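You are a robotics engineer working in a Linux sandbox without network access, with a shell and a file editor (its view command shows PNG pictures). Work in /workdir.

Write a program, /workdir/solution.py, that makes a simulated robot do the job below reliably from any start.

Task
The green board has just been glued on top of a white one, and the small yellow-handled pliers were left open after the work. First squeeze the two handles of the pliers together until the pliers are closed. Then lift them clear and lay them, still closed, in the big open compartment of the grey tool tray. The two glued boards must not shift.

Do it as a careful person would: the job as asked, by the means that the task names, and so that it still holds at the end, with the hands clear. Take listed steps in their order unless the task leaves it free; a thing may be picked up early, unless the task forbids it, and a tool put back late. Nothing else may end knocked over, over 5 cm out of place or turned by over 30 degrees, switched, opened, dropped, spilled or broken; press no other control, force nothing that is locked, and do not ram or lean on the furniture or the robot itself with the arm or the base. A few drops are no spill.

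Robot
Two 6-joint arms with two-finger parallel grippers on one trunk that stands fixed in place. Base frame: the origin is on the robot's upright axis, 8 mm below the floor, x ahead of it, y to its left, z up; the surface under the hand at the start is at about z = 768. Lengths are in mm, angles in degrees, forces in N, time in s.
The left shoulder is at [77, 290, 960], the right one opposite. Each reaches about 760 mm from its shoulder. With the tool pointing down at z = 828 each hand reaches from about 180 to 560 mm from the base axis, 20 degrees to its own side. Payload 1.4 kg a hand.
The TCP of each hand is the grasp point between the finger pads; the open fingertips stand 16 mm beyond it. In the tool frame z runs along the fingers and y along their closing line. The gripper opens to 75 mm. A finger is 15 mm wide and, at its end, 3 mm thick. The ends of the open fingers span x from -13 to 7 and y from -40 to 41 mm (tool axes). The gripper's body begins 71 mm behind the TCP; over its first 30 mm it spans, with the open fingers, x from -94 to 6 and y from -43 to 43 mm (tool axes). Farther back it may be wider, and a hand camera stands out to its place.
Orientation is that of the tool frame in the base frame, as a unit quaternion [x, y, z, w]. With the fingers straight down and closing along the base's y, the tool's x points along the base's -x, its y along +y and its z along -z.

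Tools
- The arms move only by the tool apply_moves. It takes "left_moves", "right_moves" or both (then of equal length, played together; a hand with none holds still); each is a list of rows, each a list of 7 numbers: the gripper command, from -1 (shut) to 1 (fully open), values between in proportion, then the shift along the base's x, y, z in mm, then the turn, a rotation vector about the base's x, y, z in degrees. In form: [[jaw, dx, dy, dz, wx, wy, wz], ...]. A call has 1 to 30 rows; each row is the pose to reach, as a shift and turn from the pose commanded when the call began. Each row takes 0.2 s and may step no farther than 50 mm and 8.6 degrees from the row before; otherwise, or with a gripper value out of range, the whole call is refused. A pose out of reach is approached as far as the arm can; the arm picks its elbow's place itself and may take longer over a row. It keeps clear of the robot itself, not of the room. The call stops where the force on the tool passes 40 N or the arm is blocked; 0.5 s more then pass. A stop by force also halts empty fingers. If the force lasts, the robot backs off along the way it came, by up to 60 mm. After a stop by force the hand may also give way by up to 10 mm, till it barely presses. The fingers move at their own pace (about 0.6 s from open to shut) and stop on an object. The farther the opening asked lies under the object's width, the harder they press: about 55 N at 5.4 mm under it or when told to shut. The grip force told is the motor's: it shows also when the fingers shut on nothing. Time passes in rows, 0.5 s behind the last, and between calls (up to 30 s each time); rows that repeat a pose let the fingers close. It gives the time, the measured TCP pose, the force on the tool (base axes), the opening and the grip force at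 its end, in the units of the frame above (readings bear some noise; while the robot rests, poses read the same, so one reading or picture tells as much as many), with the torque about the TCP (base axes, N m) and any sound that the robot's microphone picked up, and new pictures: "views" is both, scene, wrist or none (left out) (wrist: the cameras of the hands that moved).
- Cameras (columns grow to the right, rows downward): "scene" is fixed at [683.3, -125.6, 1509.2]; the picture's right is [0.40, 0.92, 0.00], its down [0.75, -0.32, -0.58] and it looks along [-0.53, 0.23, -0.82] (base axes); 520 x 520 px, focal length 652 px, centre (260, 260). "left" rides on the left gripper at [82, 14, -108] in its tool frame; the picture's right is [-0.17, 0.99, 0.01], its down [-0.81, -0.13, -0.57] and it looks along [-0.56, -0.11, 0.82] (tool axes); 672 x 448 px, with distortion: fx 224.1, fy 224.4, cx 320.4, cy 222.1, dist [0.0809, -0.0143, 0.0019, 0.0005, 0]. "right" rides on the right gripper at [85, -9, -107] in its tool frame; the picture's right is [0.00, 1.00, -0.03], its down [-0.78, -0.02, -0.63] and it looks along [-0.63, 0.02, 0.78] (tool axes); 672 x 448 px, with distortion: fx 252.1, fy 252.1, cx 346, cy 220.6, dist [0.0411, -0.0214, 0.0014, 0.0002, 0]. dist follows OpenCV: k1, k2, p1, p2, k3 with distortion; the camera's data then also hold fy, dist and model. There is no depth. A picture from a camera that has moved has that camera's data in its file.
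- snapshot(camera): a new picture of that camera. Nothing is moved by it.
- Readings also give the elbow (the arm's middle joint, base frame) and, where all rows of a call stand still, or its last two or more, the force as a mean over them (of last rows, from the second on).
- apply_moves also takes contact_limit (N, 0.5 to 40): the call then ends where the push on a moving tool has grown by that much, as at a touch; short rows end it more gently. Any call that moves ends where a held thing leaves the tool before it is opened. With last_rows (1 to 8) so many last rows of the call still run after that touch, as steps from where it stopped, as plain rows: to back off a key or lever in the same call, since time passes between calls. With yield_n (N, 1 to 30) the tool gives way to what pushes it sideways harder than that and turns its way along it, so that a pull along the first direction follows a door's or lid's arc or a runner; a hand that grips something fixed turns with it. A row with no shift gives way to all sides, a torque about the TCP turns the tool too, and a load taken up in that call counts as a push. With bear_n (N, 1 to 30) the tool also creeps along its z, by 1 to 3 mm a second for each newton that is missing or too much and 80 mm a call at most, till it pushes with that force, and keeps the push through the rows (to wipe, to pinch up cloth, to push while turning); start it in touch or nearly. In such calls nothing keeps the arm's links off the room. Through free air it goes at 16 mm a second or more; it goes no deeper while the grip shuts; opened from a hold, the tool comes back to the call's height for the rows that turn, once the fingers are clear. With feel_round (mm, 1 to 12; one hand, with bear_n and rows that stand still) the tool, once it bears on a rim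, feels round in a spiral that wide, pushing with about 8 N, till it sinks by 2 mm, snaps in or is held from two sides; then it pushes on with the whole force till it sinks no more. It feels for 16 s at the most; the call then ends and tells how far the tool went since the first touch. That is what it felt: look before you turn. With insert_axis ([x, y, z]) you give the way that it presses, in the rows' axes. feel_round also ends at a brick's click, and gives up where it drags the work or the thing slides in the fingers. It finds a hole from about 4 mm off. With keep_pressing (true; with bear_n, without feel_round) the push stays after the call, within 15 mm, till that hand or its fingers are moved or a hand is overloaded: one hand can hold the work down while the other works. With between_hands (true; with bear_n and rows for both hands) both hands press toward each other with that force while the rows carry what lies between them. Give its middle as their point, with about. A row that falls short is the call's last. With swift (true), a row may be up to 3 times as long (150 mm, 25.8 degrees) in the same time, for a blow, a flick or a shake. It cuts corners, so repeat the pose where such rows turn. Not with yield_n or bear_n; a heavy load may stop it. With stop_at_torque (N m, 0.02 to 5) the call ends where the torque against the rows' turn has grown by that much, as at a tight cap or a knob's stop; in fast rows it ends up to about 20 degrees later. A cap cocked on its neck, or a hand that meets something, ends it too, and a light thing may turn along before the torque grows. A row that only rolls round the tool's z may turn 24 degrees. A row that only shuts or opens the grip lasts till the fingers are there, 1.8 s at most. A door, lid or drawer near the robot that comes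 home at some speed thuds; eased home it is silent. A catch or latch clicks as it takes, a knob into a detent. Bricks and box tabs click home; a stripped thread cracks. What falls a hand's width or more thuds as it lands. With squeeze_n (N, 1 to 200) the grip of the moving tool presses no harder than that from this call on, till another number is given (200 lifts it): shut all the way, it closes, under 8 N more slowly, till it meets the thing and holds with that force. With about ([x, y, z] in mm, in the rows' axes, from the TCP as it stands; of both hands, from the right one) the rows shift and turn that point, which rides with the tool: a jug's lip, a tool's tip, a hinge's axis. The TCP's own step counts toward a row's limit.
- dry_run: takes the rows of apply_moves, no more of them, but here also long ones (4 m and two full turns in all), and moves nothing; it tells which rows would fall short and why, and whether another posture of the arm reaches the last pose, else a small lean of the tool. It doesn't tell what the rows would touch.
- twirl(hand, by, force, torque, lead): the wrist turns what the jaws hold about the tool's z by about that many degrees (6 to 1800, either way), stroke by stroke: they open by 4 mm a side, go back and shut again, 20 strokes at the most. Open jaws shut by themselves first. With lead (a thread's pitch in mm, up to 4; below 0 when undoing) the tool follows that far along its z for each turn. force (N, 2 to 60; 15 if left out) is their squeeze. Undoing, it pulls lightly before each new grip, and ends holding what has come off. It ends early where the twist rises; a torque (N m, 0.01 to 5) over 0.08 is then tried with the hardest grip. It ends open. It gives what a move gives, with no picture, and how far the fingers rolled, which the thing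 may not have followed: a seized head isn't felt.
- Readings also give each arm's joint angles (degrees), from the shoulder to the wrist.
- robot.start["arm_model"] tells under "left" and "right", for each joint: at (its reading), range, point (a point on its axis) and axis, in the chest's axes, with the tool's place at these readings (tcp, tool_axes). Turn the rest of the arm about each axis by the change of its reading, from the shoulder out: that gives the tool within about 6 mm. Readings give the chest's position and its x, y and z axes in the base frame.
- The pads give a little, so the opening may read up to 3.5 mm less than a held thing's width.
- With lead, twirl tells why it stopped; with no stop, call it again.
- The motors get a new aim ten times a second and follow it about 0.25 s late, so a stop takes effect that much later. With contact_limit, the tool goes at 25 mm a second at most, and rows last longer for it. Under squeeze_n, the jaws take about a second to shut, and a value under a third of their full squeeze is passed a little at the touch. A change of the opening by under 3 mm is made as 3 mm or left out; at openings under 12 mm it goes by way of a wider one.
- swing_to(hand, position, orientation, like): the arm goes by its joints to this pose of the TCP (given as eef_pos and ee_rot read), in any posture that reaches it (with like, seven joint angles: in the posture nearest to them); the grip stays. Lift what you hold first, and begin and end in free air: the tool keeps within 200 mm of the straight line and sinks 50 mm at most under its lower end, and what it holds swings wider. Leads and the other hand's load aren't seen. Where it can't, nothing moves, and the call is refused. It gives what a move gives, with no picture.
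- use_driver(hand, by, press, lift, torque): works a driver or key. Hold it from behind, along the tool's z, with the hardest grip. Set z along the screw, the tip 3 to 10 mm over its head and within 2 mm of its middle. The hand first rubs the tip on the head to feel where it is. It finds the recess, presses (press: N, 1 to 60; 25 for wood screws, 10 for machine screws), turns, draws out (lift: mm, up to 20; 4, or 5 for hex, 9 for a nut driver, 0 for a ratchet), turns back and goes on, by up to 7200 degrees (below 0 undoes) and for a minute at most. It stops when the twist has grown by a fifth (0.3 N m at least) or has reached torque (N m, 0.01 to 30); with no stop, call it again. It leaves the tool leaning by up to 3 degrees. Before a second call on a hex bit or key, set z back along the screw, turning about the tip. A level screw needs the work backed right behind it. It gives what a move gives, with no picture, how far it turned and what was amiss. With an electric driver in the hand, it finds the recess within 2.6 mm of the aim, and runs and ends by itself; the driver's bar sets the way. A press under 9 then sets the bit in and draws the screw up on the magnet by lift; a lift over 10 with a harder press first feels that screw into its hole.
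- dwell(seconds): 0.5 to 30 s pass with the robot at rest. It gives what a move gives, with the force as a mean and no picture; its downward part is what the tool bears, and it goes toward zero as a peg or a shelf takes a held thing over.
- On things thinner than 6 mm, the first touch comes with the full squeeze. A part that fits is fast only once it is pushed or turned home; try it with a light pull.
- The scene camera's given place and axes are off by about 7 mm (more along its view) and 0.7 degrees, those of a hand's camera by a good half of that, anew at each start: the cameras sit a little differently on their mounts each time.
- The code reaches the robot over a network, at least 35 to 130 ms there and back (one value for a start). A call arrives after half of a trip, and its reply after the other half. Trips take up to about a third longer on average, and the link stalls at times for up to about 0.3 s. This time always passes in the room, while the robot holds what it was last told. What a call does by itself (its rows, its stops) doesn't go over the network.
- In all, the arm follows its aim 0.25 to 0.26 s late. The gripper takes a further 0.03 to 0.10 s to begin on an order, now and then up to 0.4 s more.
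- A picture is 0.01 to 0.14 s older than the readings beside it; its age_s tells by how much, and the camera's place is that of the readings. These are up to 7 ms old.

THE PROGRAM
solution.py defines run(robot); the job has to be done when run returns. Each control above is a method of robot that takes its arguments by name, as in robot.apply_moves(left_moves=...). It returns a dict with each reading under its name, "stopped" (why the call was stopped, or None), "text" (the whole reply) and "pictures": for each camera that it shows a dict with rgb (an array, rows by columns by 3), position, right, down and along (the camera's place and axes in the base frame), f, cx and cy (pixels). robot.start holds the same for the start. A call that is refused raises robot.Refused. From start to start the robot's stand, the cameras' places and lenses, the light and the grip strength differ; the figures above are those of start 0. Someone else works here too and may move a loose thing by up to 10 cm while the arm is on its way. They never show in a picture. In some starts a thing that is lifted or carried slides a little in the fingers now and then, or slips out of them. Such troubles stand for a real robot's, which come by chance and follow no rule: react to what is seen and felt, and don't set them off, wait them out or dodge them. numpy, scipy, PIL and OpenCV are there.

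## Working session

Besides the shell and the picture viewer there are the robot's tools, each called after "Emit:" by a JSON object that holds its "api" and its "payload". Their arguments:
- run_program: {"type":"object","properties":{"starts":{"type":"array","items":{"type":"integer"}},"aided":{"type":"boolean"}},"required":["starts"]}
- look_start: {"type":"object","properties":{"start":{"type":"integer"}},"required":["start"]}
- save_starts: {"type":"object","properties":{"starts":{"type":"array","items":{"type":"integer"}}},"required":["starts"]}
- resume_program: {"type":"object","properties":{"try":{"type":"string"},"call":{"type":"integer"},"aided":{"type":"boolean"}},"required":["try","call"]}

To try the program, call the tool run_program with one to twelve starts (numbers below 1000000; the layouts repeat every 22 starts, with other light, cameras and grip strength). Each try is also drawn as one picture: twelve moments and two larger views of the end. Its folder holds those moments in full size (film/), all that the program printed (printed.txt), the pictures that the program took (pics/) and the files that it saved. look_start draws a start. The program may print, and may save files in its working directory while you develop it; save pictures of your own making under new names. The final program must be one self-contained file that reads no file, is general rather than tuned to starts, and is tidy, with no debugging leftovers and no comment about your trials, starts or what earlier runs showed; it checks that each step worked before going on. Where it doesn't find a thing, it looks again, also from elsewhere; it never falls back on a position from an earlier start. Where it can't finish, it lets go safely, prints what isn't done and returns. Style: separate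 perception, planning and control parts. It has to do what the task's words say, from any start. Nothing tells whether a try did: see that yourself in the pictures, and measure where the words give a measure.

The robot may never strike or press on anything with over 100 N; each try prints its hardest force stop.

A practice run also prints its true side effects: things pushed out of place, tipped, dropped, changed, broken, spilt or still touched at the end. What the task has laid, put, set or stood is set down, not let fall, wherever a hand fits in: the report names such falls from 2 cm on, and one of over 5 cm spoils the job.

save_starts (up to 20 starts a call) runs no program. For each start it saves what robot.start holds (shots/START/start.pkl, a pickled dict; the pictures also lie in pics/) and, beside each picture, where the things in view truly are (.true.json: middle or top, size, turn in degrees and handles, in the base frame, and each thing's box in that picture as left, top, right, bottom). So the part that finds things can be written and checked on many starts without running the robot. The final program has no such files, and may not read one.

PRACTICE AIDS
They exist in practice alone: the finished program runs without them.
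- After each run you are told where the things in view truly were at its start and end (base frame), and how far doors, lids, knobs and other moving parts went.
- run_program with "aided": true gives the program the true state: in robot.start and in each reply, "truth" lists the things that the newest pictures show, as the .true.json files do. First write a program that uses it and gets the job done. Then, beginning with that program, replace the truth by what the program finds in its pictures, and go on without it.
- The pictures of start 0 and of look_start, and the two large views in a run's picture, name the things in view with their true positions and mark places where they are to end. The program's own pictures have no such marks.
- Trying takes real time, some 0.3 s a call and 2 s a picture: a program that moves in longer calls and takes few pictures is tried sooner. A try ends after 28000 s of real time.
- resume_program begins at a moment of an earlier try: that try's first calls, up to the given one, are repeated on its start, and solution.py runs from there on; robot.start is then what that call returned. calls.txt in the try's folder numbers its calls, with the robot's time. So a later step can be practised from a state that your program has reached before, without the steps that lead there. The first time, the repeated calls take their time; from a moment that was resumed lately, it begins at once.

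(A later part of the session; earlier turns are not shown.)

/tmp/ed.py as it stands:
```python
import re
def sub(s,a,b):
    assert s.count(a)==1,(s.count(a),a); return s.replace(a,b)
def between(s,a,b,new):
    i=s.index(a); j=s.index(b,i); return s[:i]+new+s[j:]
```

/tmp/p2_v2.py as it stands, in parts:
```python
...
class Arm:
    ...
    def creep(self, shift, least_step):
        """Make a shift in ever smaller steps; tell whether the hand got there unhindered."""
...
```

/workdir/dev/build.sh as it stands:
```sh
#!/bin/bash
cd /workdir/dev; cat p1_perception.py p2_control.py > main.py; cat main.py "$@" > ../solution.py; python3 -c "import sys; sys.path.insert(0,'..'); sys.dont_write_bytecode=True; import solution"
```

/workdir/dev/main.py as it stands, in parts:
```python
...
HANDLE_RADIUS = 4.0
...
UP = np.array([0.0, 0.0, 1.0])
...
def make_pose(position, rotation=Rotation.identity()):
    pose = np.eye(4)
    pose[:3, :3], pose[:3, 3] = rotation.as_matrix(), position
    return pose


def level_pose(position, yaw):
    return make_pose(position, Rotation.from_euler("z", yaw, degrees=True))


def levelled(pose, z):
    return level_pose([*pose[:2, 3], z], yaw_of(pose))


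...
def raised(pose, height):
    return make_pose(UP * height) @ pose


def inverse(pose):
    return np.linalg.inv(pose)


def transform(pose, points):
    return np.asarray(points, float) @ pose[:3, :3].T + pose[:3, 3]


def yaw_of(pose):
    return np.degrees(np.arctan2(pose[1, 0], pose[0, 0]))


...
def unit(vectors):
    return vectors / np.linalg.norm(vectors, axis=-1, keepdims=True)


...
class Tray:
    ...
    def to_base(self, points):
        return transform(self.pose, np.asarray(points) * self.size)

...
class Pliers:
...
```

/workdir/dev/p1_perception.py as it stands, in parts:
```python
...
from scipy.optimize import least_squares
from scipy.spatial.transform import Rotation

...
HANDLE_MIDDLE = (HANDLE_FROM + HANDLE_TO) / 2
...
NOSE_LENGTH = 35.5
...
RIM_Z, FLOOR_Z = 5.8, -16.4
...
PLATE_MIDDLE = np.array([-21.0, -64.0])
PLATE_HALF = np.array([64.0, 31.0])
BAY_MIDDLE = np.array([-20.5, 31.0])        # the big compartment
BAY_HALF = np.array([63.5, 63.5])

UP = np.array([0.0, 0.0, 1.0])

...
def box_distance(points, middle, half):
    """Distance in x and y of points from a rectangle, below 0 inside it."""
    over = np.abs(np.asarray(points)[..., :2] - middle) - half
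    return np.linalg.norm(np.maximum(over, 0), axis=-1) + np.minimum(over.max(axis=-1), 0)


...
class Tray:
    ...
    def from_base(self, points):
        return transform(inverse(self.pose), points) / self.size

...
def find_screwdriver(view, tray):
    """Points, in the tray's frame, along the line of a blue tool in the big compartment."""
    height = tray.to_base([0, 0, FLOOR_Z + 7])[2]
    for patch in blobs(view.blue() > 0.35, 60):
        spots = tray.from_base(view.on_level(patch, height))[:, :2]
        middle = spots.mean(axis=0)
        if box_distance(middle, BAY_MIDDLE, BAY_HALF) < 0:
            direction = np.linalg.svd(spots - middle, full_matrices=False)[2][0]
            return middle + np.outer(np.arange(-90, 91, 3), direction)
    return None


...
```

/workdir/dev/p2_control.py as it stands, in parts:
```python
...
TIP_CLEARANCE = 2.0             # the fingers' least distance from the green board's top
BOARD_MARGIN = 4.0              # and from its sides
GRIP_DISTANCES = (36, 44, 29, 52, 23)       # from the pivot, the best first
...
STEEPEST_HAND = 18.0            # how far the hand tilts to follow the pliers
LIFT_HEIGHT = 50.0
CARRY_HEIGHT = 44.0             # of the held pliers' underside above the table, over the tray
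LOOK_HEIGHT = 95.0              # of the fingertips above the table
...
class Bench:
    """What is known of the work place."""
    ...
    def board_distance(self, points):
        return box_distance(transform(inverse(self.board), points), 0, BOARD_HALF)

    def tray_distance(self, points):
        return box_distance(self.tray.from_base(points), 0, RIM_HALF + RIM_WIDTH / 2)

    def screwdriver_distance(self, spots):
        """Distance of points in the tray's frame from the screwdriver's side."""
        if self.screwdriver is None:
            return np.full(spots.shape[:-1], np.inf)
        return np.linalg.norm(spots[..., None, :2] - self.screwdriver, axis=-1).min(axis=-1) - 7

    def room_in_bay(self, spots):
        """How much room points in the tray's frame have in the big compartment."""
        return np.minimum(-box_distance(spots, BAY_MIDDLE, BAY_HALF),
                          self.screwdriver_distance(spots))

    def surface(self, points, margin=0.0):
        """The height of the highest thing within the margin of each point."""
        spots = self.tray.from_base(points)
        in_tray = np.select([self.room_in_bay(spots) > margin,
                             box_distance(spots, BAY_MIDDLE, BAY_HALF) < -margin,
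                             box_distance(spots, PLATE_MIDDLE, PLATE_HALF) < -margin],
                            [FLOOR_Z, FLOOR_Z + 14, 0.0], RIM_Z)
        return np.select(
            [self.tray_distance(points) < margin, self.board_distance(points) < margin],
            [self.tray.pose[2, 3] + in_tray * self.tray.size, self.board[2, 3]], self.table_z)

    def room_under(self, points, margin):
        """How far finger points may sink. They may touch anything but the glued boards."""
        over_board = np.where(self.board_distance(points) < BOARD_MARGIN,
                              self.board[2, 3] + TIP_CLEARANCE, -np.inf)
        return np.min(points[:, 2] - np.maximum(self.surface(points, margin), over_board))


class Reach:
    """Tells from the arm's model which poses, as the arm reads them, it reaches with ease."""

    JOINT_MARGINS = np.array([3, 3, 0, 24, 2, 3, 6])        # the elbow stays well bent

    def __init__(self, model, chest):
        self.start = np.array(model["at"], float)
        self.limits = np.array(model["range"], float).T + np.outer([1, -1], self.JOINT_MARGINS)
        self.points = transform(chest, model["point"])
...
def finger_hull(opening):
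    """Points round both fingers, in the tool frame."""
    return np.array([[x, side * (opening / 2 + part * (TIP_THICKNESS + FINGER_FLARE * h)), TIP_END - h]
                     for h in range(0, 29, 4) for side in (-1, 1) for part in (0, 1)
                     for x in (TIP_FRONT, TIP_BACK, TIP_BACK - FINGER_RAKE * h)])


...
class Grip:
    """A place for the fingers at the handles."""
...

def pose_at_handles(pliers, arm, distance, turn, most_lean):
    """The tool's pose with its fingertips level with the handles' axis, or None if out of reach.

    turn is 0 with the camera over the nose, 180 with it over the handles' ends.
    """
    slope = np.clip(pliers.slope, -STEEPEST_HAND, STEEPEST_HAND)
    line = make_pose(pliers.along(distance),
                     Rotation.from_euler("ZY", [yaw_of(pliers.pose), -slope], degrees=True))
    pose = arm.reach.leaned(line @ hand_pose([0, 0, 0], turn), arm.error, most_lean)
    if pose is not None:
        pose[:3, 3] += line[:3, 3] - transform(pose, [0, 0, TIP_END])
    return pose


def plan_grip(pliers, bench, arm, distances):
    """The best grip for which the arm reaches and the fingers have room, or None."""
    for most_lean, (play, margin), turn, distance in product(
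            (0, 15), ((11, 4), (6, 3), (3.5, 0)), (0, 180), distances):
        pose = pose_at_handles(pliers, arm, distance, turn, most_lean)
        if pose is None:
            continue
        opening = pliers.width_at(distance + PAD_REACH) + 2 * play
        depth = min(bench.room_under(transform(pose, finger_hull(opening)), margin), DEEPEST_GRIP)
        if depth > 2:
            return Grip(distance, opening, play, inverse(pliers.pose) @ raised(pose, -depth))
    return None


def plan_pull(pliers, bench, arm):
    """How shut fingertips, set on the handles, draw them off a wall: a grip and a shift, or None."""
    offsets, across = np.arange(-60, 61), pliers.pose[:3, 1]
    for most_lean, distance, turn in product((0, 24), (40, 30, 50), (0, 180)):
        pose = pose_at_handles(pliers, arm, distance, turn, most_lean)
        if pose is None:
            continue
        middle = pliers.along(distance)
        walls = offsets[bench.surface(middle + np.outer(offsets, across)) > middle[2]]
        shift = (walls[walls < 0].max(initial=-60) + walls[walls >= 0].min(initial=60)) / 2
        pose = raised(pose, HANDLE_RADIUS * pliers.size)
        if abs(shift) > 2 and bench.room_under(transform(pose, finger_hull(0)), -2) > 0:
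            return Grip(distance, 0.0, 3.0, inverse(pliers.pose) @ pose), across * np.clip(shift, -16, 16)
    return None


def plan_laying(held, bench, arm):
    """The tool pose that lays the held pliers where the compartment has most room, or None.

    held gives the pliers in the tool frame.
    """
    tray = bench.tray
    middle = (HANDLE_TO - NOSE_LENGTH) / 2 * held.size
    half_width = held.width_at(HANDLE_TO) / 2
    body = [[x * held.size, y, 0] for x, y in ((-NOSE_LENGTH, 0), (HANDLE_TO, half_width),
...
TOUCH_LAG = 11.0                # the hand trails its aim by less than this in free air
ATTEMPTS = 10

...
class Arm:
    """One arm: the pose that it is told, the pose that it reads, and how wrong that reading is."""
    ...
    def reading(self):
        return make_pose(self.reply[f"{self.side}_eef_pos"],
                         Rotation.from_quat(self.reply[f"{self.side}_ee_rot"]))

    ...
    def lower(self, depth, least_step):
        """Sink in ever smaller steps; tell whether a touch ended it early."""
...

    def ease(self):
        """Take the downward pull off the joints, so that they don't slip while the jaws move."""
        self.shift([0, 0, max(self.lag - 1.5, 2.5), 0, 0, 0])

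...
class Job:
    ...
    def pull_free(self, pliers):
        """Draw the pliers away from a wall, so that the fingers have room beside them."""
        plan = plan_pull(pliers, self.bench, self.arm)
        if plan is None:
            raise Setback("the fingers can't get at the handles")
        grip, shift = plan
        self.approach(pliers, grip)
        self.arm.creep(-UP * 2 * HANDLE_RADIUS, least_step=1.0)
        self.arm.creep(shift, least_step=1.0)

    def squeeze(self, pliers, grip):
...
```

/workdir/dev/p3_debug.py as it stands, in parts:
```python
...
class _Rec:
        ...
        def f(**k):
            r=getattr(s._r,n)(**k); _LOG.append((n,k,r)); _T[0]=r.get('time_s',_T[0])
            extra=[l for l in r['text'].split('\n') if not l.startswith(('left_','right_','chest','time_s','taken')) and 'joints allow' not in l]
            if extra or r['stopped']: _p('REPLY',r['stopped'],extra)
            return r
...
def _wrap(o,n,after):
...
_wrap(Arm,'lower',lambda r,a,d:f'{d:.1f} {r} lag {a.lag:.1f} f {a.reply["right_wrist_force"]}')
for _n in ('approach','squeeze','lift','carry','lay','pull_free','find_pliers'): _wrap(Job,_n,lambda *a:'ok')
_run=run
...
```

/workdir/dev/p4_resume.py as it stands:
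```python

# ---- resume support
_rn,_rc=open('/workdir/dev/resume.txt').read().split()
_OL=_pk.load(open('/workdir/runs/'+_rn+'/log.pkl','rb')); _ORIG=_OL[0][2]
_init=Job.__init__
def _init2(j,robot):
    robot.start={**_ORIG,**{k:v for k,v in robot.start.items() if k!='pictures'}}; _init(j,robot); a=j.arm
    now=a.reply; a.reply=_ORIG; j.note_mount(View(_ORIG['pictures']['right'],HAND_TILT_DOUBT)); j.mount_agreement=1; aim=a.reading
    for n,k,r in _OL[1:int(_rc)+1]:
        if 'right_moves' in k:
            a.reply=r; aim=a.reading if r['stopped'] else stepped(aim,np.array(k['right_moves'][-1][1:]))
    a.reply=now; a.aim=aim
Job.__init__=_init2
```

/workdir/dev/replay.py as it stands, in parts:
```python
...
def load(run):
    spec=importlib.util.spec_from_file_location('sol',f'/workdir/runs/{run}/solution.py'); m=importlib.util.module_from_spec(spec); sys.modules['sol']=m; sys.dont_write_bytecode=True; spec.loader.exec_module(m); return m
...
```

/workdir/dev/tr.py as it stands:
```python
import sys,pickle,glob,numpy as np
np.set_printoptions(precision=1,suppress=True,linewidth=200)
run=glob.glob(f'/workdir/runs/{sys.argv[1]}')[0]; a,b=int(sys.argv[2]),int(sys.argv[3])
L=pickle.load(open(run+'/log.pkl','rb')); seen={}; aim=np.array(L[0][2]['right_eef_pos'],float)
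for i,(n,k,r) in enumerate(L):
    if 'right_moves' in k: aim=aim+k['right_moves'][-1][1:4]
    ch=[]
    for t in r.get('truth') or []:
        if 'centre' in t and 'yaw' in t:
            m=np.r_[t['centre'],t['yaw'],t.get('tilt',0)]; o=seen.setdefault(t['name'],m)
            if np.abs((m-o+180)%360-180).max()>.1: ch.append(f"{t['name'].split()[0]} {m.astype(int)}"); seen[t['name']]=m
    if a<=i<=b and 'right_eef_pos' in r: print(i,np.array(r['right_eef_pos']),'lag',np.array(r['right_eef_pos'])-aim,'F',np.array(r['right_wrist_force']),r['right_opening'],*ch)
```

```bash
cd /workdir/dev && cut -c1-200 ../runs/016_start20/out.txt | tail -n +8; python3 tr.py 016_start20 22 50
```

```text
[8 60s] plan_pull (40, array([ -0.2, -12. ,  -0. ]))
[11 64s] look True err [ 3.5 -3.4  2.4  0.9  1.4 -0. ] tips above table 77.2 tilt 1.0 lag 7.8 tcp [375.2 -35.3 848.6]
[13 68s] look True err [ 4.3 -4.1  2.   0.8  1.4 -0.2] tips above table 53.7 tilt 0.5 lag 9.7 tcp [376.6 -34.1 825. ]
[15 72s] look True err [ 4.4 -4.2  1.9  1.   1.2 -0.1] tips above table 28.1 tilt 0.1 lag 9.2 tcp [374.8 -35.4 799.3]
[17 76s] look True err [ 4.7 -4.2  1.8  0.9  1.2 -0.1] tips above table 21.3 tilt 0.3 lag 8.4 tcp [374.8 -35.4 792.6]
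[27 86s] lower 10.1 False lag 8.8 f [-0.7, -0.6, 1.3]
[29 88s] look True err [ 4.6 -3.9  1.7  0.9  1.4 -0.1] tips above table 11.4 tilt 0.6 lag 2.0 tcp [374.7 -35.4 782.7]
[29 88s] approach ok
[34 94s] lower 12.0 True lag 13.3 f [-4.8, -4.4, 4.5]
[44 104s] look True err [ 3.7 -1.9  2.8  1.3  1.2 -0. ] tips above table 8.0 tilt 3.2 lag 12.7 tcp [376.  -43.9 779.5]
[47 110s] look True err [ 4.3 -3.9  1.6  1.2  1.3 -0.3] tips above table 52.7 tilt 1.8 lag -5.8 tcp [369.9 -53.8 824.2]
22 [371.7 -30.1 782.8] lag [ 3.9  2.7 14.2] F [-1.1 -0.9  1. ] 0.0
23 [371.9 -30.4 782.6] lag [ 4.1  2.4 14.6] F [0.6 0.7 2. ] 0.0
24 [371.6 -30.8 781.6] lag [ 3.8  2.  14. ] F [-0.9  0.   2.1] 0.0
25 [371.8 -30.6 781.5] lag [ 4.   2.2 14.3] F [-0.8 -1.   2.1] 0.0
26 [371.6 -30.3 781.5] lag [ 3.8  2.5 14.7] F [-0.7  0.4  1.9] 0.0
27 [371.8 -30.1 780.5] lag [ 4.   2.7 14.1] F [-0.7 -0.6  1.3] 0.0
28 [370.1 -31.3 781. ] lag [2.3 1.5 7.3] F [1.4 1.5 0. ] 0.0
29 [370.1 -31.5 781. ] lag [2.3 1.3 7.3] F [ 1.2  1.2 -0.2] 0.0
30 [370.5 -31.3 780.8] lag [ 2.7  1.5 10.1] F [0.8 0.3 0.8] 0.0
31 [371.2 -30.6 780.5] lag [ 3.4  2.2 12.8] F [-0.3  0.6  1.3] 0.0
32 [370.9 -31.4 778.1] lag [ 3.1  1.4 13.4] F [-4.5 -1.4  2.3] 0.0
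33 [370.7 -30.9 777.6] lag [ 2.9  1.9 15.9] F [-4.6 -2.9  3.3] 0.0
34 [370.8 -30.3 777.3] lag [ 3.   2.5 18.6] F [-4.8 -4.4  4.5] 0.0
35 [371.6 -31.  777. ] lag [ 3.9  4.8 18.3] F [0.6 0.  3.8] 0.0
36 [371.7 -31.7 776.7] lag [ 4.   7.1 18. ] F [0.2 1.9 4.8] 0.0
37 [371.9 -32.2 776.7] lag [ 4.3  9.6 18. ] F [3.6 3.5 4.7] 0.0
38 [371.9 -32.5 776.8] lag [ 4.3 12.3 18.1] F [3.5 2.7 4.2] 0.0
39 [371.9 -33.4 776.9] lag [ 4.4 14.4 18.2] F [3.4 4.2 4.2] 0.0 small [337 -37 758 125   4]
40 [371.7 -34.6 777. ] lag [ 4.2 16.2 18.3] F [3.6 4.8 3.4] 0.0 small [337 -38 757 126  11]
41 [372.  -37.1 776.9] lag [ 4.5 16.7 18.2] F [3.6 4.7 3.8] 0.0 small [337 -41 757 126  11]
42 [372.1 -40.  776.8] lag [ 4.7 16.8 18.1] F [2.4 4.5 4.2] 0.0 small [337 -43 757 126  11]
43 [372.4 -42.  776.7] lag [ 5.  17.8 18. ] F [3.2 4.1 4.3] 0.0 small [337 -45 757 126  11]
44 [372.3 -42.  776.7] lag [ 4.9 17.8 18. ] F [3.2 4.  4.9] 0.0 small [337 -45 757 126  10]
45 [368.8 -46.9 780.9] lag [ 1.3  0.9 10.2] F [-2.1 -2.  -1.1] 0.0 small [336 -48 758 119   0]
46 [365.5 -49.9 822.6] lag [-1.9 -0.9 -0.5] F [ 2.5  1.1 -2.9] 0.0
47 [365.6 -49.9 822.6] lag [-1.8 -0.9 -0.5] F [ 0.2  0.2 -2.3] 0.0
48 [364.4 -52.2 899.4] lag [ 0.2 -0.2  0. ] F [-3.3 -1.9 -2.3] 0.0
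```

```bash
cd /workdir/dev && cat > /tmp/e3.py <<'E'
exec(open('/tmp/ed.py').read())
s=open('p2_control.py').read()
s=sub(s,"((11, 4), (6, 3), (3.5, 0))","((11, 4), (6, 3), (3.5, 0), (3.5, -2.5))")
s=between(s,'def plan_pull','def plan_laying','''def plan_pull(pliers, bench, arm):
    """How shut fingertips draw the handles off a wall: a place just over them and a shift, or None."""
    along, across = levelled(pliers.pose, 0)[:3, :2].T
    offsets = np.arange(-60, 61)
    for most_lean, distance, turn in product((0, 24), (50, 40, 30), (0, 180)):
        middle = pliers.along(distance)
        walls = offsets[bench.surface(middle + np.outer(offsets, across)) > middle[2]]
        shift = (walls[walls < 0].max(initial=-60) + walls[walls >= 0].min(initial=60)) / 2
        pose = pose_at_handles(pliers, arm, distance, turn, most_lean, roll=-10 * np.sign(shift))
        if pose is None or abs(shift) < 2:
            continue
        pose = raised(pose, HANDLE_RADIUS * pliers.size)
        if bench.room_under(transform(pose, finger_hull(0)), -2) > 0:
            place = Grip(distance, 0.0, 3.0, inverse(pliers.pose) @ raised(pose, 3))
            return place, across * np.clip(shift, -16, 16)
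    return None


''').replace("    along, across = levelled(pliers.pose, 0)[:3, :2].T\n    offsets = np.arange(-60, 61)\n","    offsets, across = np.arange(-60, 61), pliers.pose[:3, 1]\n")
s=sub(s,"def pose_at_handles(pliers, arm, distance, turn, most_lean):","def pose_at_handles(pliers, arm, distance, turn, most_lean, roll=0.0):")
s=sub(s,'''Rotation.from_euler("ZY", [yaw_of(pliers.pose), -slope], degrees=True))''','''Rotation.from_euler("ZYX", [yaw_of(pliers.pose), -slope, roll], degrees=True))''')
s=sub(s,'''        self.arm.creep(-UP * 2 * HANDLE_RADIUS, least_step=1.0)
        self.arm.creep(shift, least_step=1.0)
''','''        self.arm.lower(3 * HANDLE_RADIUS, least_step=1.0)
        self.arm.drag(shift)
''')
s=sub(s,'''    def ease(self):''','''    def drag(self, shift):
        """Shift sideways against light friction, and leave no sideways pull on the joints."""
        direction, goal = unit(shift), self.reading[:3, 3] + shift
        pull = 0.0
        while (goal - self.reading[:3, 3]) @ direction > 0 and pull < DRAG_LAG:
            self.shift(np.r_[3 * direction, 0, 0, 0], pace=2)
            pull = (self.aim - self.reading)[:3, 3] @ direction
        self.shift(np.r_[-pull * direction, 0, 0, 0])

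    def ease(self):''')
s=sub(s,'''ATTEMPTS = 10''','''DRAG_LAG = 25.0                 # and by less than this while it drags the pliers
ATTEMPTS = 10''')
open('p2_control.py','w').write(s)
E
python3 /tmp/e3.py; ./build.sh p3_debug.py; cat > g1.py <<'E'
import sys,glob
from b1 import *
def setup(run):
    r=pickle.load(open(f'/workdir/runs/{run}/looks.pkl','rb'))[5]; L=pickle.load(open(f'/workdir/runs/{run}/log.pkl','rb'))
    class R: start=L[0][2]
    arm=Arm(R,'right'); arm.reply=L[r['i']][2]; arm.error=r['e1']
    return Bench(r['table'],r['board'],Tray(*r['tray'])),arm
def body(p):
    d=np.linspace(-35.5,61,20); w=np.where(d<-5,1.5+(d+35.5)*.04,np.where(d<16,4.5,d*.079+4))
    return transform(p.pose,np.r_[np.c_[d,w,0*d],np.c_[d,-w,0*d]]*p.size)
def free(p,b): q=body(p); return min(b.board_distance(q).min(),b.tray_distance(q).min())
def job(run):
    b,arm=setup(run); rng=np.random.default_rng(1); out=[]
    while len(out)<25:
        c=b.tray.to_base([rng.uniform(-40,70),rng.uniform(-150,-100),0]); yaw=rng.uniform(0,360); size=rng.uniform(.92,1.09)
        p=Pliers(level_pose([*c[:2],b.table_z+5*size],yaw)@make_pose([-10,0,0]),size,4.5)
        if not 0<free(p,b)<6: continue
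        g=plan_grip(p,b,arm,GRIP_DISTANCES); u=None if g else plan_pull(p,b,arm)
        out.append((p,g,u))
    return b,out
if __name__=='__main__':
    from multiprocessing import Pool
    runs=['013_start10','013_start13','013_start18','014_start20']
    with Pool(2) as pl: res=pl.map(job,runs)
    ims=[]
    for b,out in res:
        im=np.full((400,600,3),255,np.uint8); T=inverse(b.tray.pose); f=lambda q:np.rint((transform(T,q)[:,:2]+[130,200])*2.2).astype(np.int32)
        sq=np.array([[1,1,0],[1,-1,0],[-1,-1,0],[-1,1,0]])
        cv2.polylines(im,[f(transform(b.board,sq*[60,50,0])),f(b.tray.to_base(sq*[90,100.7,0]))],True,(0,0,0))
        for p,g,u in out:
            col=(0,160,0) if g else (255,0,0) if u else (0,0,255); a=f(p.along([-35.5,16,61])); cv2.line(im,a[0],a[1],col,1); cv2.line(im,a[1],a[2],col,3)
        print([sum(bool(g) for _,g,u in out),sum(bool(u) for _,g,u in out),len(out)]); ims.append(im)
    cv2.imwrite('/tmp/a.png',np.vstack([np.hstack(ims[:2]),np.hstack(ims[2:])]))
E
export OMP_NUM_THREADS=1; time python3 g1.py
```

```text
[13, 12, 25]
[5, 20, 25]
[12, 13, 25]
[12, 13, 25]
real	0m8.896s
user	0m15.153s
sys	0m0.169s
```

View /tmp/a.png

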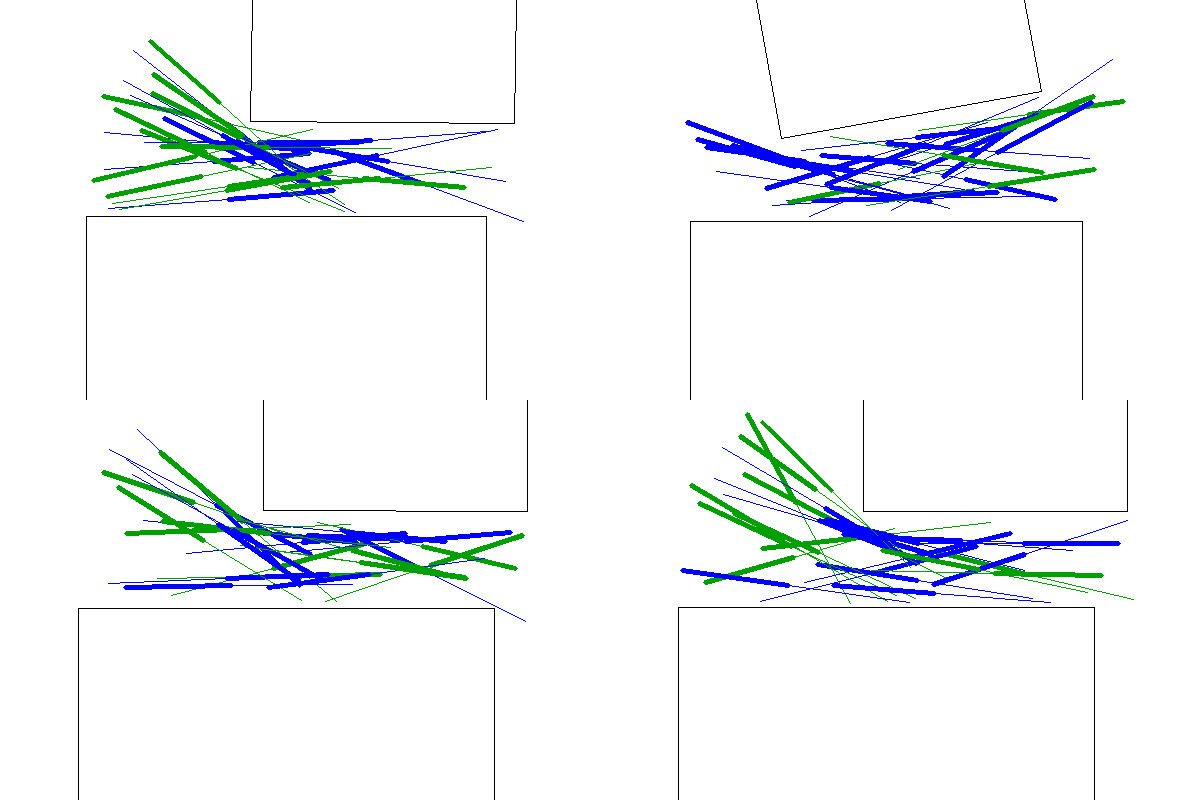

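```bash
cd /workdir/dev && cat > /tmp/e4.py <<'E'
exec(open('/tmp/ed.py').read())
s=open('p1_perception.py').read()
s=sub(s,"from scipy.spatial.transform","from scipy.spatial import KDTree\nfrom scipy.spatial.transform")
open('p1_perception.py','w').write(s)
s=open('p2_control.py').read()
s=between(s,'    def surface(','class Reach','''    def surface(self, points, margin=0.0):
        """The height of the highest thing within the margin of each point."""
        spots, inner_margin = self.tray.from_base(points), max(margin, 0)
        in_tray = np.select([self.room_in_bay(spots) > inner_margin,
                             box_distance(spots, BAY_MIDDLE, BAY_HALF) < -inner_margin,
                             box_distance(spots, PLATE_MIDDLE, PLATE_HALF) < -inner_margin],
                            [FLOOR_Z, FLOOR_Z + 2 * SCREWDRIVER_RADIUS, 0.0], RIM_Z)
        return np.select(
            [self.tray_distance(points) < margin, self.board_distance(points) < margin],
            [self.tray.pose[2, 3] + in_tray * self.tray.size, self.board[2, 3]], self.table_z)

    def finger_limit(self, points, margin=0.0):
        """How low a finger may go at each point. It may touch anything but the glued boards."""
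        over_board = np.where(self.board_distance(points) < BOARD_MARGIN,
                              self.board[2, 3] + TIP_CLEARANCE, -np.inf)
        return np.maximum(self.surface(points, margin), over_board)

    def room_under(self, points, margin):
        return np.min(points[:, 2] - self.finger_limit(points, margin))


''')
s=sub(s,".min(axis=-1) - 7\n",".min(axis=-1) - SCREWDRIVER_RADIUS\n")
s=between(s,'def plan_pull','def plan_laying','''def roomier_place(pliers, bench):
    """The short level shift that takes the handles farthest from the walls round them."""
    middle = pliers.along(HANDLE_MIDDLE)
    shifts = np.array([[x, y, 0] for x, y in product(range(-100, 101, 2), repeat=2)])
    walls = KDTree(shifts[bench.finger_limit(middle + shifts) > middle[2] - 2])
    shifts = shifts[np.linalg.norm(shifts, axis=1) < LONGEST_PULL]
    parts = pliers.along([-NOSE_LENGTH, 0, 30, 55]) - middle
    spare = walls.query(parts + shifts[:, None])[0] - [6, 10, 24, 24]
    return shifts[np.argmax(np.minimum(spare.min(axis=1), 0) - 0.1 * np.linalg.norm(shifts, axis=1))]


def plan_pull(pliers, bench, arm):
    """How shut fingertips draw the handles off a wall: a place just over them and a shift, or None."""
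    shift = roomier_place(pliers, bench)
    roll = -10 * np.sign(shift @ pliers.pose[:3, 1])
    for most_lean, distance, turn in product((0, 24), (50, 40, 30), (0, 180)):
        pose = pose_at_handles(pliers, arm, distance, turn, most_lean, roll)
        if pose is None or not shift.any():
            continue
        pose = raised(pose, HANDLE_RADIUS * pliers.size)
        if bench.room_under(transform(pose, finger_hull(0)), -2) > 0:
            return Grip(distance, 0.0, 3.0, inverse(pliers.pose) @ raised(pose, 3)), shift
    return None


''')
s=sub(s,"LIFT_HEIGHT = 50.0\n","LONGEST_PULL = 25.0\nLIFT_HEIGHT = 50.0\n")
s=between(s,'    def drag(','    def ease','''    def drag(self, shift):
        """Shift sideways against light friction, and leave no sideways pull on the joints."""
        goal = self.reading[:2, 3] + shift[:2]
        for _ in range(20):
            rest, pull = goal - self.reading[:2, 3], (self.aim - self.reading)[:2, 3]
            if rest @ shift[:2] < 0 or np.linalg.norm(pull) > DRAG_LAG:
                break
            self.shift([*3 * unit(rest + 4 * unit(shift[:2])), 0, 0, 0, 0], pace=2)
        self.shift([*-pull, 0, 0, 0, 0])

''')
open('p2_control.py','w').write(s)
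s=open('p1_perception.py').read()
s=sub(s,"BAY_HALF = np.array([63.5, 63.5])\n","BAY_HALF = np.array([63.5, 63.5])\nSCREWDRIVER_RADIUS = 7.0\n")
s=sub(s,"FLOOR_Z + 7]","FLOOR_Z + SCREWDRIVER_RADIUS]")
open('p1_perception.py','w').write(s)
s=open('p3_debug.py').read()
s=sub(s,"for _n in (","_wrap(Arm,'drag',lambda r,a,d:f'{d}')\nfor _n in (")
open('p3_debug.py','w').write(s)
E
python3 /tmp/e4.py; ./build.sh p3_debug.py; python3 - <<'E'
import re
s=open('/workdir/dev/g1.py').read()
s=s.replace("        out.append((p,g,u))","""        if u:
            q=replace(p,pose=make_pose(u[1])@p.pose)
            if not plan_grip(q,b,arm,GRIP_DISTANCES):
                u2=plan_pull(q,b,arm); print(run,'second',u[1],u2 and u2[1],u2 and bool(plan_grip(replace(q,pose=make_pose(u2[1])@q.pose),b,arm,GRIP_DISTANCES)))
        out.append((p,g,u))""")
open('/workdir/dev/g1.py','w').write(s)
E
export OMP_NUM_THREADS=1; time python3 g1.py
cat > x.py <<'E'
_pg=plan_grip; _N=[0]
def plan_grip(*a):
    _N[0]+=1
    return _pg(*a) if _N[0]>1 else None
E
./build.sh p3_debug.py p4_resume.py x.py
```

```text
013_start13 second [-2  8  0] None None
013_start13 second [4 2 0] None None
013_start13 second [12  4  0] None None
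014_start20 second [-6 -4  0] None None
013_start10 second [0 4 0] None None
013_start10 second [-24  -2   0] [-20  -2   0] True
013_start10 second [0 2 0] None None
013_start18 second [-2  8  0] None None
013_start18 second [-4 -8  0] None None
[13, 12, 25]
[5, 20, 25]
[12, 13, 25]
[12, 13, 25]
real	0m10.597s
user	0m18.618s
sys	0m0.138s
```

Emit:
{"api": "resume_program", "payload": {"try": "runs/014_start20", "call": 29, "aided": true}}

```text
start 20: the program ran to its end; ended at 749 s after 524 calls; force stops 0; side effects: small pliers was let fall 4 cm into its place; picture: runs/017_start20/film.png
truly, at the start (base frame, mm): small pliers middle [387.0, -117.0, 782.0], turned -178.0 degrees; pliers handle middle [381.0, -107.0, 782.0], turned to 0.0 degrees (shut -16.0, open 3.0); grey tool tray top [309.0, 113.0, 756.0], turned -178.0 degrees; green printed cover middle [387.0, -117.0, 772.0], turned -178.0 degrees; white printed plaque middle [387.0, -117.0, 760.0], turned -178.0 degrees; blue screwdriver middle [366.0, 111.0, 765.0], turned -178.0 degrees; grey tool tray middle [332.0, 81.0, 767.0], turned -178.0 degrees; crochet hook middle [439.0, 200.0, 756.0], turned -178.0 degrees; white yarn skein middle [515.0, 53.0, 792.0], turned -9.0 degrees; white yarn length middle [506.0, 211.0, 761.0]; hex driver middle [601.0, 201.0, 759.0], turned -178.0 degrees; white printed bracket middle [651.0, -270.0, 775.0], turned -178.0 degrees
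truly, at the end (base frame, mm): small pliers middle [328.0, -46.0, 758.0], turned 106.0 degrees; pliers handle middle [337.0, -39.0, 758.0], turned to -4.2 degrees (shut -16.0, open 3.0); grey tool tray top [309.0, 113.0, 756.0], turned -178.0 degrees; green printed cover middle [387.0, -117.0, 772.0], turned -178.0 degrees; white printed plaque middle [387.0, -117.0, 760.0], turned -178.0 degrees; grey tool tray middle [332.0, 81.0, 767.0], turned -178.0 degrees; blue screwdriver middle [366.0, 111.0, 765.0], turned -178.0 degrees; white yarn skein middle [515.0, 53.0, 792.0], turned -9.0 degrees; crochet hook middle [439.0, 200.0, 756.0], turned -178.0 degrees; white yarn length middle [506.0, 211.0, 761.0]; hex driver middle [601.0, 201.0, 759.0], turned -178.0 degrees; white printed bracket middle [651.0, -270.0, 775.0], turned -178.0 degrees
truly, parts that move: pliers handle turns from -16 (shut) to 3 (open) degrees: 0 at the start, -16 to 0 on the way, -4.2 at the end; tweezer leg turns from 0 (shut) to 6 (open) degrees: -0 at the start, -0 to -0 on the way, -0 at the end
Trying again: the hand doesn't settle at the handles.
Not done: the pliers don't lie closed in the tray, because too many attempts went wrong.
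```

```bash
cd /workdir/dev && cut -c1-170 ../runs/017_start20/out.txt | tail -n +7 | sed 's/err \[[^]]*\]//'; python3 tr.py 017_start20 22 150 | grep -e small -e gre -e white | sed 's/lag.*F/F/' | head -20
```

```text
[8 59s] find_pliers ok
[8 59s] plan_pull (50, array([  0, -10,   0]))
[11 64s] look True  tips above table 78.5 tilt 10.5 lag 8.3 tcp [373.2 -38.8 850.1]
[13 68s] look True  tips above table 54.4 tilt 10.1 lag 9.1 tcp [374.3 -37.3 825.9]
[15 72s] look True  tips above table 28.5 tilt 10.1 lag 8.1 tcp [373.2 -37.2 800. ]
[17 75s] look True  tips above table 22.6 tilt 10.0 lag 9.0 tcp [373.2 -37.3 794.2]
[24 83s] lower 11.9 False lag 7.4 f [-1.5, -1.0, 1.3]
[26 85s] look True  tips above table 10.8 tilt 9.6 lag 2.0 tcp [372.2 -38.5 782.4]
[26 85s] approach ok
[31 91s] lower 12.0 True lag 13.1 f [0.8, 0.2, 4.0]
[37 97s] drag [  0 -10   0]
[37 97s] pull_free ok
[40 102s] fit_pliers 1 [324.  -37.1 759.4] yaw -14.4 slope 0.0 size 0.934 spread 9.0 r4.0 c0.03
[42 104s] look True  tips above table 93.2 tilt 0.6 lag 0.1 tcp [330.2 -71.5 864.8]
[44 108s] look True  tips above table 97.8 tilt 0.2 lag 4.1 tcp [348.7  -9.1 869.2]
[44 108s] fit_pliers 2 [324.3 -37.6 758.9] yaw -14.8 slope 2.9 size 0.900 spread 9.3 r4.1 c0.03
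[44 108s] find_pliers ok
[44 108s] plan_grip None
[44 108s] plan_pull (50, array([0, 2, 0]))
[47 113s] look True  tips above table 76.9 tilt 9.3 lag 8.2 tcp [367.9 -43.4 848.4]
[49 117s] look True  tips above table 52.5 tilt 9.5 lag 8.6 tcp [369.4 -44.9 824. ]
[51 121s] look True  tips above table 27.4 tilt 9.8 lag 8.6 tcp [369.3 -46.5 798.9]
[53 125s] look True  tips above table 19.3 tilt 10.7 lag 6.0 tcp [366.9 -48.2 790.9]
[55 128s] look True  tips above table 39.3 tilt 11.9 lag -4.4 tcp [363.4 -50.7 811. ]
[57 132s] look True  tips above table 27.9 tilt 9.5 lag 1.8 tcp [371.5 -45.8 799.4]
[59 135s] look True  tips above table 26.1 tilt 9.5 lag 5.9 tcp [370.9 -46.2 797.7]
[67 144s] lower 15.5 False lag 7.5 f [-1.8, -1.7, 1.3]
[69 146s] look True  tips above table 11.5 tilt 9.5 lag 2.5 tcp [371.1 -46.1 783.1]
[81 157s] lower 0.9 False lag 6.5 f [-0.8, -2.9, 1.5]
[83 159s] look True  tips above table 11.6 tilt 9.8 lag 2.3 tcp [369.5 -47.2 783.2]
[99 174s] lower 1.0 False lag 7.7 f [-2.3, -1.5, 2.0]
[101 175s] look True  tips above table 11.2 tilt 9.7 lag 2.0 tcp [369.9 -46.9 782.8]
[101 175s] approach ok
[109 185s] lower 12.0 False lag 9.0 f [-1.3, -1.0, 1.4]
[113 188s] drag [0 2 0]
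[113 188s] pull_free ok
[116 194s] fit_pliers 1 [323.1 -38.4 759.4] yaw -16.4 slope 0.0 size 0.935 spread 9.3 r4.1 c0.05
[118 196s] look True  tips above table 94.2 tilt 1.6 lag -1.5 tcp [323.  -72.7 866.6]
[120 199s] look True  tips above table 98.4 tilt 1.0 lag 4.6 tcp [352.2 -16.2 870. ]
[120 199s] fit_pliers 2 [323.  -37.8 758.5] yaw -17.1 slope 2.5 size 0.910 spread 9.4 r4.2 c0.04
[120 199s] find_pliers ok
[120 199s] plan_grip None
[120 199s] plan_pull (50, array([0, 4, 0]))
[123 204s] look True  tips above table 75.4 tilt 8.9 lag 6.7 tcp [366.6 -45.1 846.9]
[125 208s] look True  tips above table 52.7 tilt 9.8 lag 8.7 tcp [368.5 -47.5 824.2]
[127 212s] look True  tips above table 28.0 tilt 10.1 lag 9.2 tcp [368.4 -49.8 799.5]
[129 216s] look True  tips above table 21.9 tilt 10.1 lag 9.3 tcp [368.5 -49.7 793.4]
[136 224s] lower 11.1 False lag 8.1 f [-0.3, 0.3, 3.1]
[138 225s] look True  tips above table 11.2 tilt 10.6 lag 2.8 tcp [367.  -50.8 782.7]
[140 229s] look True  tips above table 42.3 tilt 11.8 lag -5.2 tcp [363.  -53.2 813.9]
[142 233s] look True  tips above table 34.3 tilt 9.1 lag 7.4 tcp [372.8 -46.5 805.9]
[144 237s] look True  tips above table 23.5 tilt 9.4 lag 9.1 tcp [368.6 -48.8 795.1]
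[150 244s] lower 12.8 False lag 7.9 f [1.4, -0.1, 1.9]
[152 245s] look True  tips above table 11.3 tilt 9.8 lag 1.9 tcp [367.  -49.9 782.8]
[152 245s] approach ok
[159 254s] lower 12.0 False lag 7.8 f [-0.7, -1.0, 3.0]
[164 259s] drag [0 4 0]
[164 259s] pull_free ok
[167 264s] fit_pliers 1 [322.6 -38.7 759.4] yaw -16.2 slope 0.0 size 0.935 spread 9.8 r4.1 c0.04
[169 266s] look True  tips above table 95.4 tilt 1.4 lag -0.4 tcp [322.3 -72.9 867.6]
[171 270s] look True  tips above table 97.5 tilt 1.3 lag 3.9 tcp [350.  -15.2 868.9]
[171 270s] fit_pliers 2 [321.1 -37.2 758.8] yaw -16.1 slope 2.1 size 0.911 spread 10.0 r4.2 c0.04
[171 270s] find_pliers ok
[171 270s] plan_grip None
[171 270s] plan_pull (50, array([-6,  4,  0]))
[174 275s] look True  tips above table 77.2 tilt 9.4 lag 8.2 tcp [365.4 -43.  848.7]
[176 279s] look True  tips above table 49.3 tilt 9.7 lag 5.6 tcp [363.3 -48.  820.8]
[178 283s] look True  tips above table 25.2 tilt 10.1 lag 6.3 tcp [366.9 -47.7 796.8]
[189 294s] lower 14.5 False lag 7.7 f [1.8, 0.5, 1.0]
[191 296s] look True  tips above table 10.9 tilt 10.2 lag 2.1 tcp [367.7 -47.8 782.4]
[191 296s] approach ok
[202 308s] lower 12.0 True lag 11.8 f [-0.9, -0.3, 3.0]
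[213 320s] drag [-6  4  0]
[213 320s] pull_free ok
[216 325s] fit_pliers 1 [320.1 -37.6 759.4] yaw -17.8 slope 0.0 size 0.935 spread 9.8 r4.1 c0.05
[218 327s] look True  tips above table 94.8 tilt 1.5 lag -0.3 tcp [319.9 -71.5 867.1]
[220 331s] look True  tips above table 99.2 tilt 0.9 lag 5.2 tcp [349.4 -14.5 870.7]
[220 331s] fit_pliers 2 [319.6 -37.7 759. ] yaw -18.2 slope 1.1 size 0.912 spread 9.9 r4.2 c0.04
[220 331s] find_pliers ok
[220 331s] plan_grip None
[220 331s] plan_pull (50, array([6, 4, 0]))
[223 336s] look True  tips above table 76.5 tilt 8.9 lag 7.7 tcp [363.9 -45.  848. ]
[225 340s] look True  tips above table 52.1 tilt 9.8 lag 8.2 tcp [363.2 -48.6 823.6]
[227 344s] look True  tips above table 25.8 tilt 10.3 lag 6.9 tcp [364.9 -50.6 797.3]
[233 351s] lower 15.1 False lag 6.5 f [-2.4, -2.0, 2.2]
[235 353s] look True  tips above table 11.4 tilt 10.6 lag 2.3 tcp [363.3 -51.8 783. ]
[237 357s] look True  tips above table 41.3 tilt 12.1 lag -5.9 tcp [360.2 -54.2 812.9]
[239 361s] look True  tips above table 30.7 tilt 9.1 lag 3.0 tcp [368.3 -49.  802.3]
[241 365s] look True  tips above table 25.3 tilt 9.7 lag 6.1 tcp [365.6 -50.8 796.8]
[250 374s] lower 14.5 False lag 7.3 f [-0.5, 0.2, 1.5]
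[252 376s] look True  tips above table 10.8 tilt 9.7 lag 1.7 tcp [366.  -50.1 782.3]
[252 376s] approach ok
[261 386s] lower 12.0 False lag 9.2 f [-0.3, -1.1, 3.3]
[270 396s] drag [6 4 0]
[270 396s] pull_free ok
[273 401s] fit_pliers 1 [321.6 -37.8 759.4] yaw -13.4 slope 0.0 size 0.928 spread 10.4 r4.0 c0.04
[275 403s] look True  tips above table 92.0 tilt 1.3 lag -2.5 tcp [323.4 -72.5 864. ]
[277 407s] look True  tips above table 98.4 tilt 1.2 lag 4.4 tcp [347.8 -14.2 870.1]
[277 407s] fit_pliers 2 [320.9 -36.6 758.9] yaw -13.7 slope 2.3 size 0.902 spread 10.7 r4.1 c0.04
[277 407s] find_pliers ok
[277 407s] plan_grip None
[277 407s] plan_pull (50, array([0, 2, 0]))
[280 412s] look True  tips above table 74.6 tilt 9.3 lag 5.5 tcp [363.9 -41.7 846.1]
[282 416s] look True  tips above table 53.4 tilt 9.4 lag 9.1 tcp [366.6 -42.4 824.9]
[284 421s] look True  tips above table 28.5 tilt 9.9 lag 9.2 tcp [365.2 -45.1 800. ]
[286 424s] look True  tips above table 21.4 tilt 10.1 lag 8.7 tcp [365.1 -45.5 792.9]
[294 433s] lower 10.8 False lag 7.5 f [-1.9, -1.6, 1.3]
[296 434s] look True  tips above table 10.8 tilt 10.5 lag 2.3 tcp [364.6 -45.9 782.3]
[296 434s] approach ok
[303 443s] lower 12.0 False lag 7.7 f [-0.4, 0.4, 1.8]
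[307 447s] drag [0 2 0]
[307 447s] pull_free ok
[310 452s] fit_pliers 1 [319.2 -37.  759.4] yaw -15.8 slope 0.0 size 0.935 spread 10.4 r4.1 c0.04
[312 454s] look True  tips above table 94.0 tilt 1.6 lag -2.0 tcp [320.4 -71.8 866.3]
[314 458s] look True  tips above table 98.2 tilt 1.0 lag 4.2 tcp [348.1 -14.3 869.7]
[314 458s] fit_pliers 2 [320.2 -37.4 758.5] yaw -16.3 slope 2.6 size 0.910 spread 10.7 r4.2 c0.04
[314 458s] find_pliers ok
[314 458s] plan_grip None
[314 458s] plan_pull (50, array([0, 4, 0]))
[317 463s] look True  tips above table 77.5 tilt 8.9 lag 8.6 tcp [364.1 -42.5 849. ]
[319 467s] look True  tips above table 50.1 tilt 10.4 lag 6.4 tcp [362.4 -48.4 821.7]
[321 471s] look True  tips above table 26.8 tilt 9.7 lag 8.1 tcp [366.1 -48.4 798.3]
[323 475s] look True  tips above table 20.4 tilt 10.3 lag 6.7 tcp [364.7 -49.6 791.9]
[325 479s] look True  tips above table 37.7 tilt 11.2 lag -5.5 tcp [362.3 -51.3 809.2]
[327 482s] look True  tips above table 31.8 tilt 9.3 lag 4.2 tcp [369.4 -46.3 803.3]
[329 486s] look True  tips above table 24.4 tilt 9.6 lag 6.6 tcp [365.  -48.2 795.9]
[339 497s] lower 13.7 False lag 8.1 f [-1.1, -1.5, 2.0]
[341 499s] look True  tips above table 11.4 tilt 9.9 lag 2.3 tcp [363.8 -48.6 782.9]
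[341 499s] approach ok
[348 507s] lower 12.0 False lag 8.0 f [-1.6, -3.0, 3.2]
[352 511s] drag [0 4 0]
[352 511s] pull_free ok
[355 516s] fit_pliers 1 [318.9 -37.8 759.4] yaw -14.7 slope 0.0 size 0.942 spread 10.7 r4.0 c0.05
[357 518s] look True  tips above table 95.2 tilt 1.5 lag 0.1 tcp [319.4 -71.7 867.5]
[359 522s] look True  tips above table 99.8 tilt 1.0 lag 5.7 tcp [347.2 -13.6 871.3]
[359 522s] fit_pliers 2 [318.4 -37.  759.3] yaw -15.1 slope 1.8 size 0.906 spread 11.0 r4.1 c0.05
[359 522s] find_pliers ok
[359 522s] plan_grip None
[359 522s] plan_pull (50, array([0, 2, 0]))
[362 528s] look True  tips above table 77.3 tilt 9.1 lag 8.5 tcp [361.8 -42.7 848.8]
[364 532s] look True  tips above table 52.4 tilt 9.5 lag 8.8 tcp [363.9 -44.3 823.9]
[366 537s] look True  tips above table 26.5 tilt 10.1 lag 7.8 tcp [362.  -46.7 798.1]
[375 547s] lower 15.9 False lag 7.5 f [-1.6, -0.1, 1.7]
[377 548s] look True  tips above table 11.5 tilt 10.4 lag 2.3 tcp [361.8 -47.9 783. ]
[379 553s] look True  tips above table 42.4 tilt 11.5 lag -5.4 tcp [357.4 -51.  814. ]
[381 557s] look True  tips above table 34.7 tilt 9.3 lag 7.1 tcp [369.  -43.6 806.3]
[383 560s] look True  tips above table 21.7 tilt 9.8 lag 6.9 tcp [363.8 -47.2 793.2]
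[390 569s] lower 11.0 False lag 7.8 f [-0.5, -0.5, 0.9]
[392 570s] look True  tips above table 11.0 tilt 10.2 lag 2.0 tcp [362.8 -48.  782.5]
[392 570s] approach ok
[403 582s] lower 12.0 True lag 11.9 f [0.3, 1.0, 3.5]
[408 587s] drag [0 2 0]
[408 587s] pull_free ok
[411 592s] fit_pliers 1 [318.2 -38.  759.4] yaw -16.4 slope 0.0 size 0.932 spread 10.7 r4.1 c0.04
[413 594s] look True  tips above table 94.1 tilt 1.8 lag -1.0 tcp [318.9 -72.3 866.5]
[415 598s] look True  tips above table 98.4 tilt 1.0 lag 4.4 tcp [347.  -14.8 869.8]
[415 598s] fit_pliers 2 [317. -37. 760.] yaw -17.2 slope 0.2 size 0.918 spread 10.9 r4.1 c0.04
[415 598s] find_pliers ok
[415 598s] plan_grip None
[415 598s] plan_pull (50, array([0, 4, 0]))
[418 604s] look True  tips above table 74.8 tilt 9.1 lag 6.3 tcp [361.  -45.  846.3]
[420 608s] look True  tips above table 52.0 tilt 9.6 lag 8.2 tcp [361.  -46.8 823.5]
[422 612s] look True  tips above table 26.3 tilt 9.9 lag 7.4 tcp [362.5 -47.8 797.8]
[429 621s] lower 15.5 False lag 7.0 f [-2.5, -1.8, 1.5]
[431 622s] look True  tips above table 12.4 tilt 10.4 lag 3.2 tcp [360.3 -49.6 783.9]
[433 626s] look True  tips above table 41.3 tilt 11.5 lag -5.7 tcp [357.4 -51.7 812.9]
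[435 630s] look True  tips above table 33.4 tilt 8.9 lag 5.5 tcp [367.4 -45.1 805. ]
[437 634s] look True  tips above table 24.0 tilt 9.9 lag 7.6 tcp [362.4 -48.8 795.5]
[445 643s] lower 13.2 False lag 7.8 f [1.0, 0.3, 1.4]
[447 645s] look True  tips above table 11.0 tilt 10.3 lag 1.8 tcp [361.3 -49.6 782.5]
[447 645s] approach ok
[458 657s] lower 12.0 False lag 11.5 f [0.7, 2.0, 3.0]
[466 665s] drag [0 4 0]
[466 665s] pull_free ok
[469 670s] fit_pliers 1 [317.6 -37.  759.4] yaw -15.6 slope 0.0 size 0.939 spread 11.1 r4.1 c0.05
[471 672s] look True  tips above table 93.0 tilt 1.6 lag -1.6 tcp [317.3 -70.5 865.2]
[473 676s] look True  tips above table 97.2 tilt 0.8 lag 3.5 tcp [346.8 -12.7 868.6]
[473 676s] fit_pliers 2 [317.1 -37.2 759. ] yaw -16.3 slope 1.7 size 0.908 spread 11.3 r4.1 c0.05
[473 676s] find_pliers ok
[473 676s] plan_grip None
[473 676s] plan_pull (50, array([0, 2, 0]))
[476 681s] look True  tips above table 76.9 tilt 9.7 lag 7.9 tcp [359.4 -42.6 848.4]
[478 686s] look True  tips above table 51.5 tilt 9.2 lag 7.2 tcp [361.3 -47.3 823. ]
[480 690s] look True  tips above table 27.5 tilt 10.0 lag 8.2 tcp [362.9 -47.4 799. ]
[482 693s] look True  tips above table 22.7 tilt 9.9 lag 9.3 tcp [362.7 -47.5 794.1]
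[491 702s] lower 12.0 False lag 8.1 f [-2.6, -1.1, 0.7]
[493 704s] look True  tips above table 12.3 tilt 10.5 lag 2.9 tcp [360.  -49.4 783.8]
[495 708s] look True  tips above table 42.0 tilt 11.6 lag -5.1 tcp [357.5 -51.2 813.7]
[497 712s] look True  tips above table 34.0 tilt 9.1 lag 6.6 tcp [366.8 -45.  805.6]
[499 716s] look True  tips above table 21.8 tilt 9.6 lag 6.8 tcp [362.2 -48.3 793.3]
[506 724s] lower 11.1 False lag 7.9 f [-0.3, -0.9, 1.2]
[508 725s] look True  tips above table 11.8 tilt 10.0 lag 2.5 tcp [360.5 -49.4 783.3]
[510 729s] look True  tips above table 42.5 tilt 11.0 lag -5.0 tcp [357.1 -51.7 814.1]
[512 733s] look True  tips above table 35.1 tilt 9.0 lag 7.7 tcp [367.3 -44.6 806.7]
[514 737s] look True  tips above table 21.4 tilt 9.8 lag 7.3 tcp [360.8 -47.  792.9]
[522 746s] lower 10.7 False lag 7.5 f [-4.7, -3.8, 2.5]
[523 746s] approach RAISED the hand doesn't settle at the handles
[523 746s] pull_free RAISED the hand doesn't settle at the handles
32 [370.3 -32.9 775.8] F [0.6 0.4 4.7] 0.0 small [337 -37 758 125   1]
35 [371.  -34.6 775.6] F [3.1 2.9 3.7] 0.0 small [337 -37 758 124   0]
36 [368.6 -43.7 770.6] F [2.  1.7 0.8] 0.0 small [334 -43 758 112   0]
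38 [366.1 -45.2 859.6] F [ 0.8  1.  -2.7] 0.0 small [332 -45 758 108   0]
106 [367.5 -42.6 774.1] F [-0.1 -0.9  1.5] 0.0 small [332 -45 758 109   0]
112 [366.3 -40.6 770.7] F [-3.9 -4.7  2.6] 0.0 small [332 -45 758 110   0]
114 [366.4 -43.6 860.7] F [ 0.2 -0.1 -1.2] 0.0 small [331 -46 758 106   0]
```

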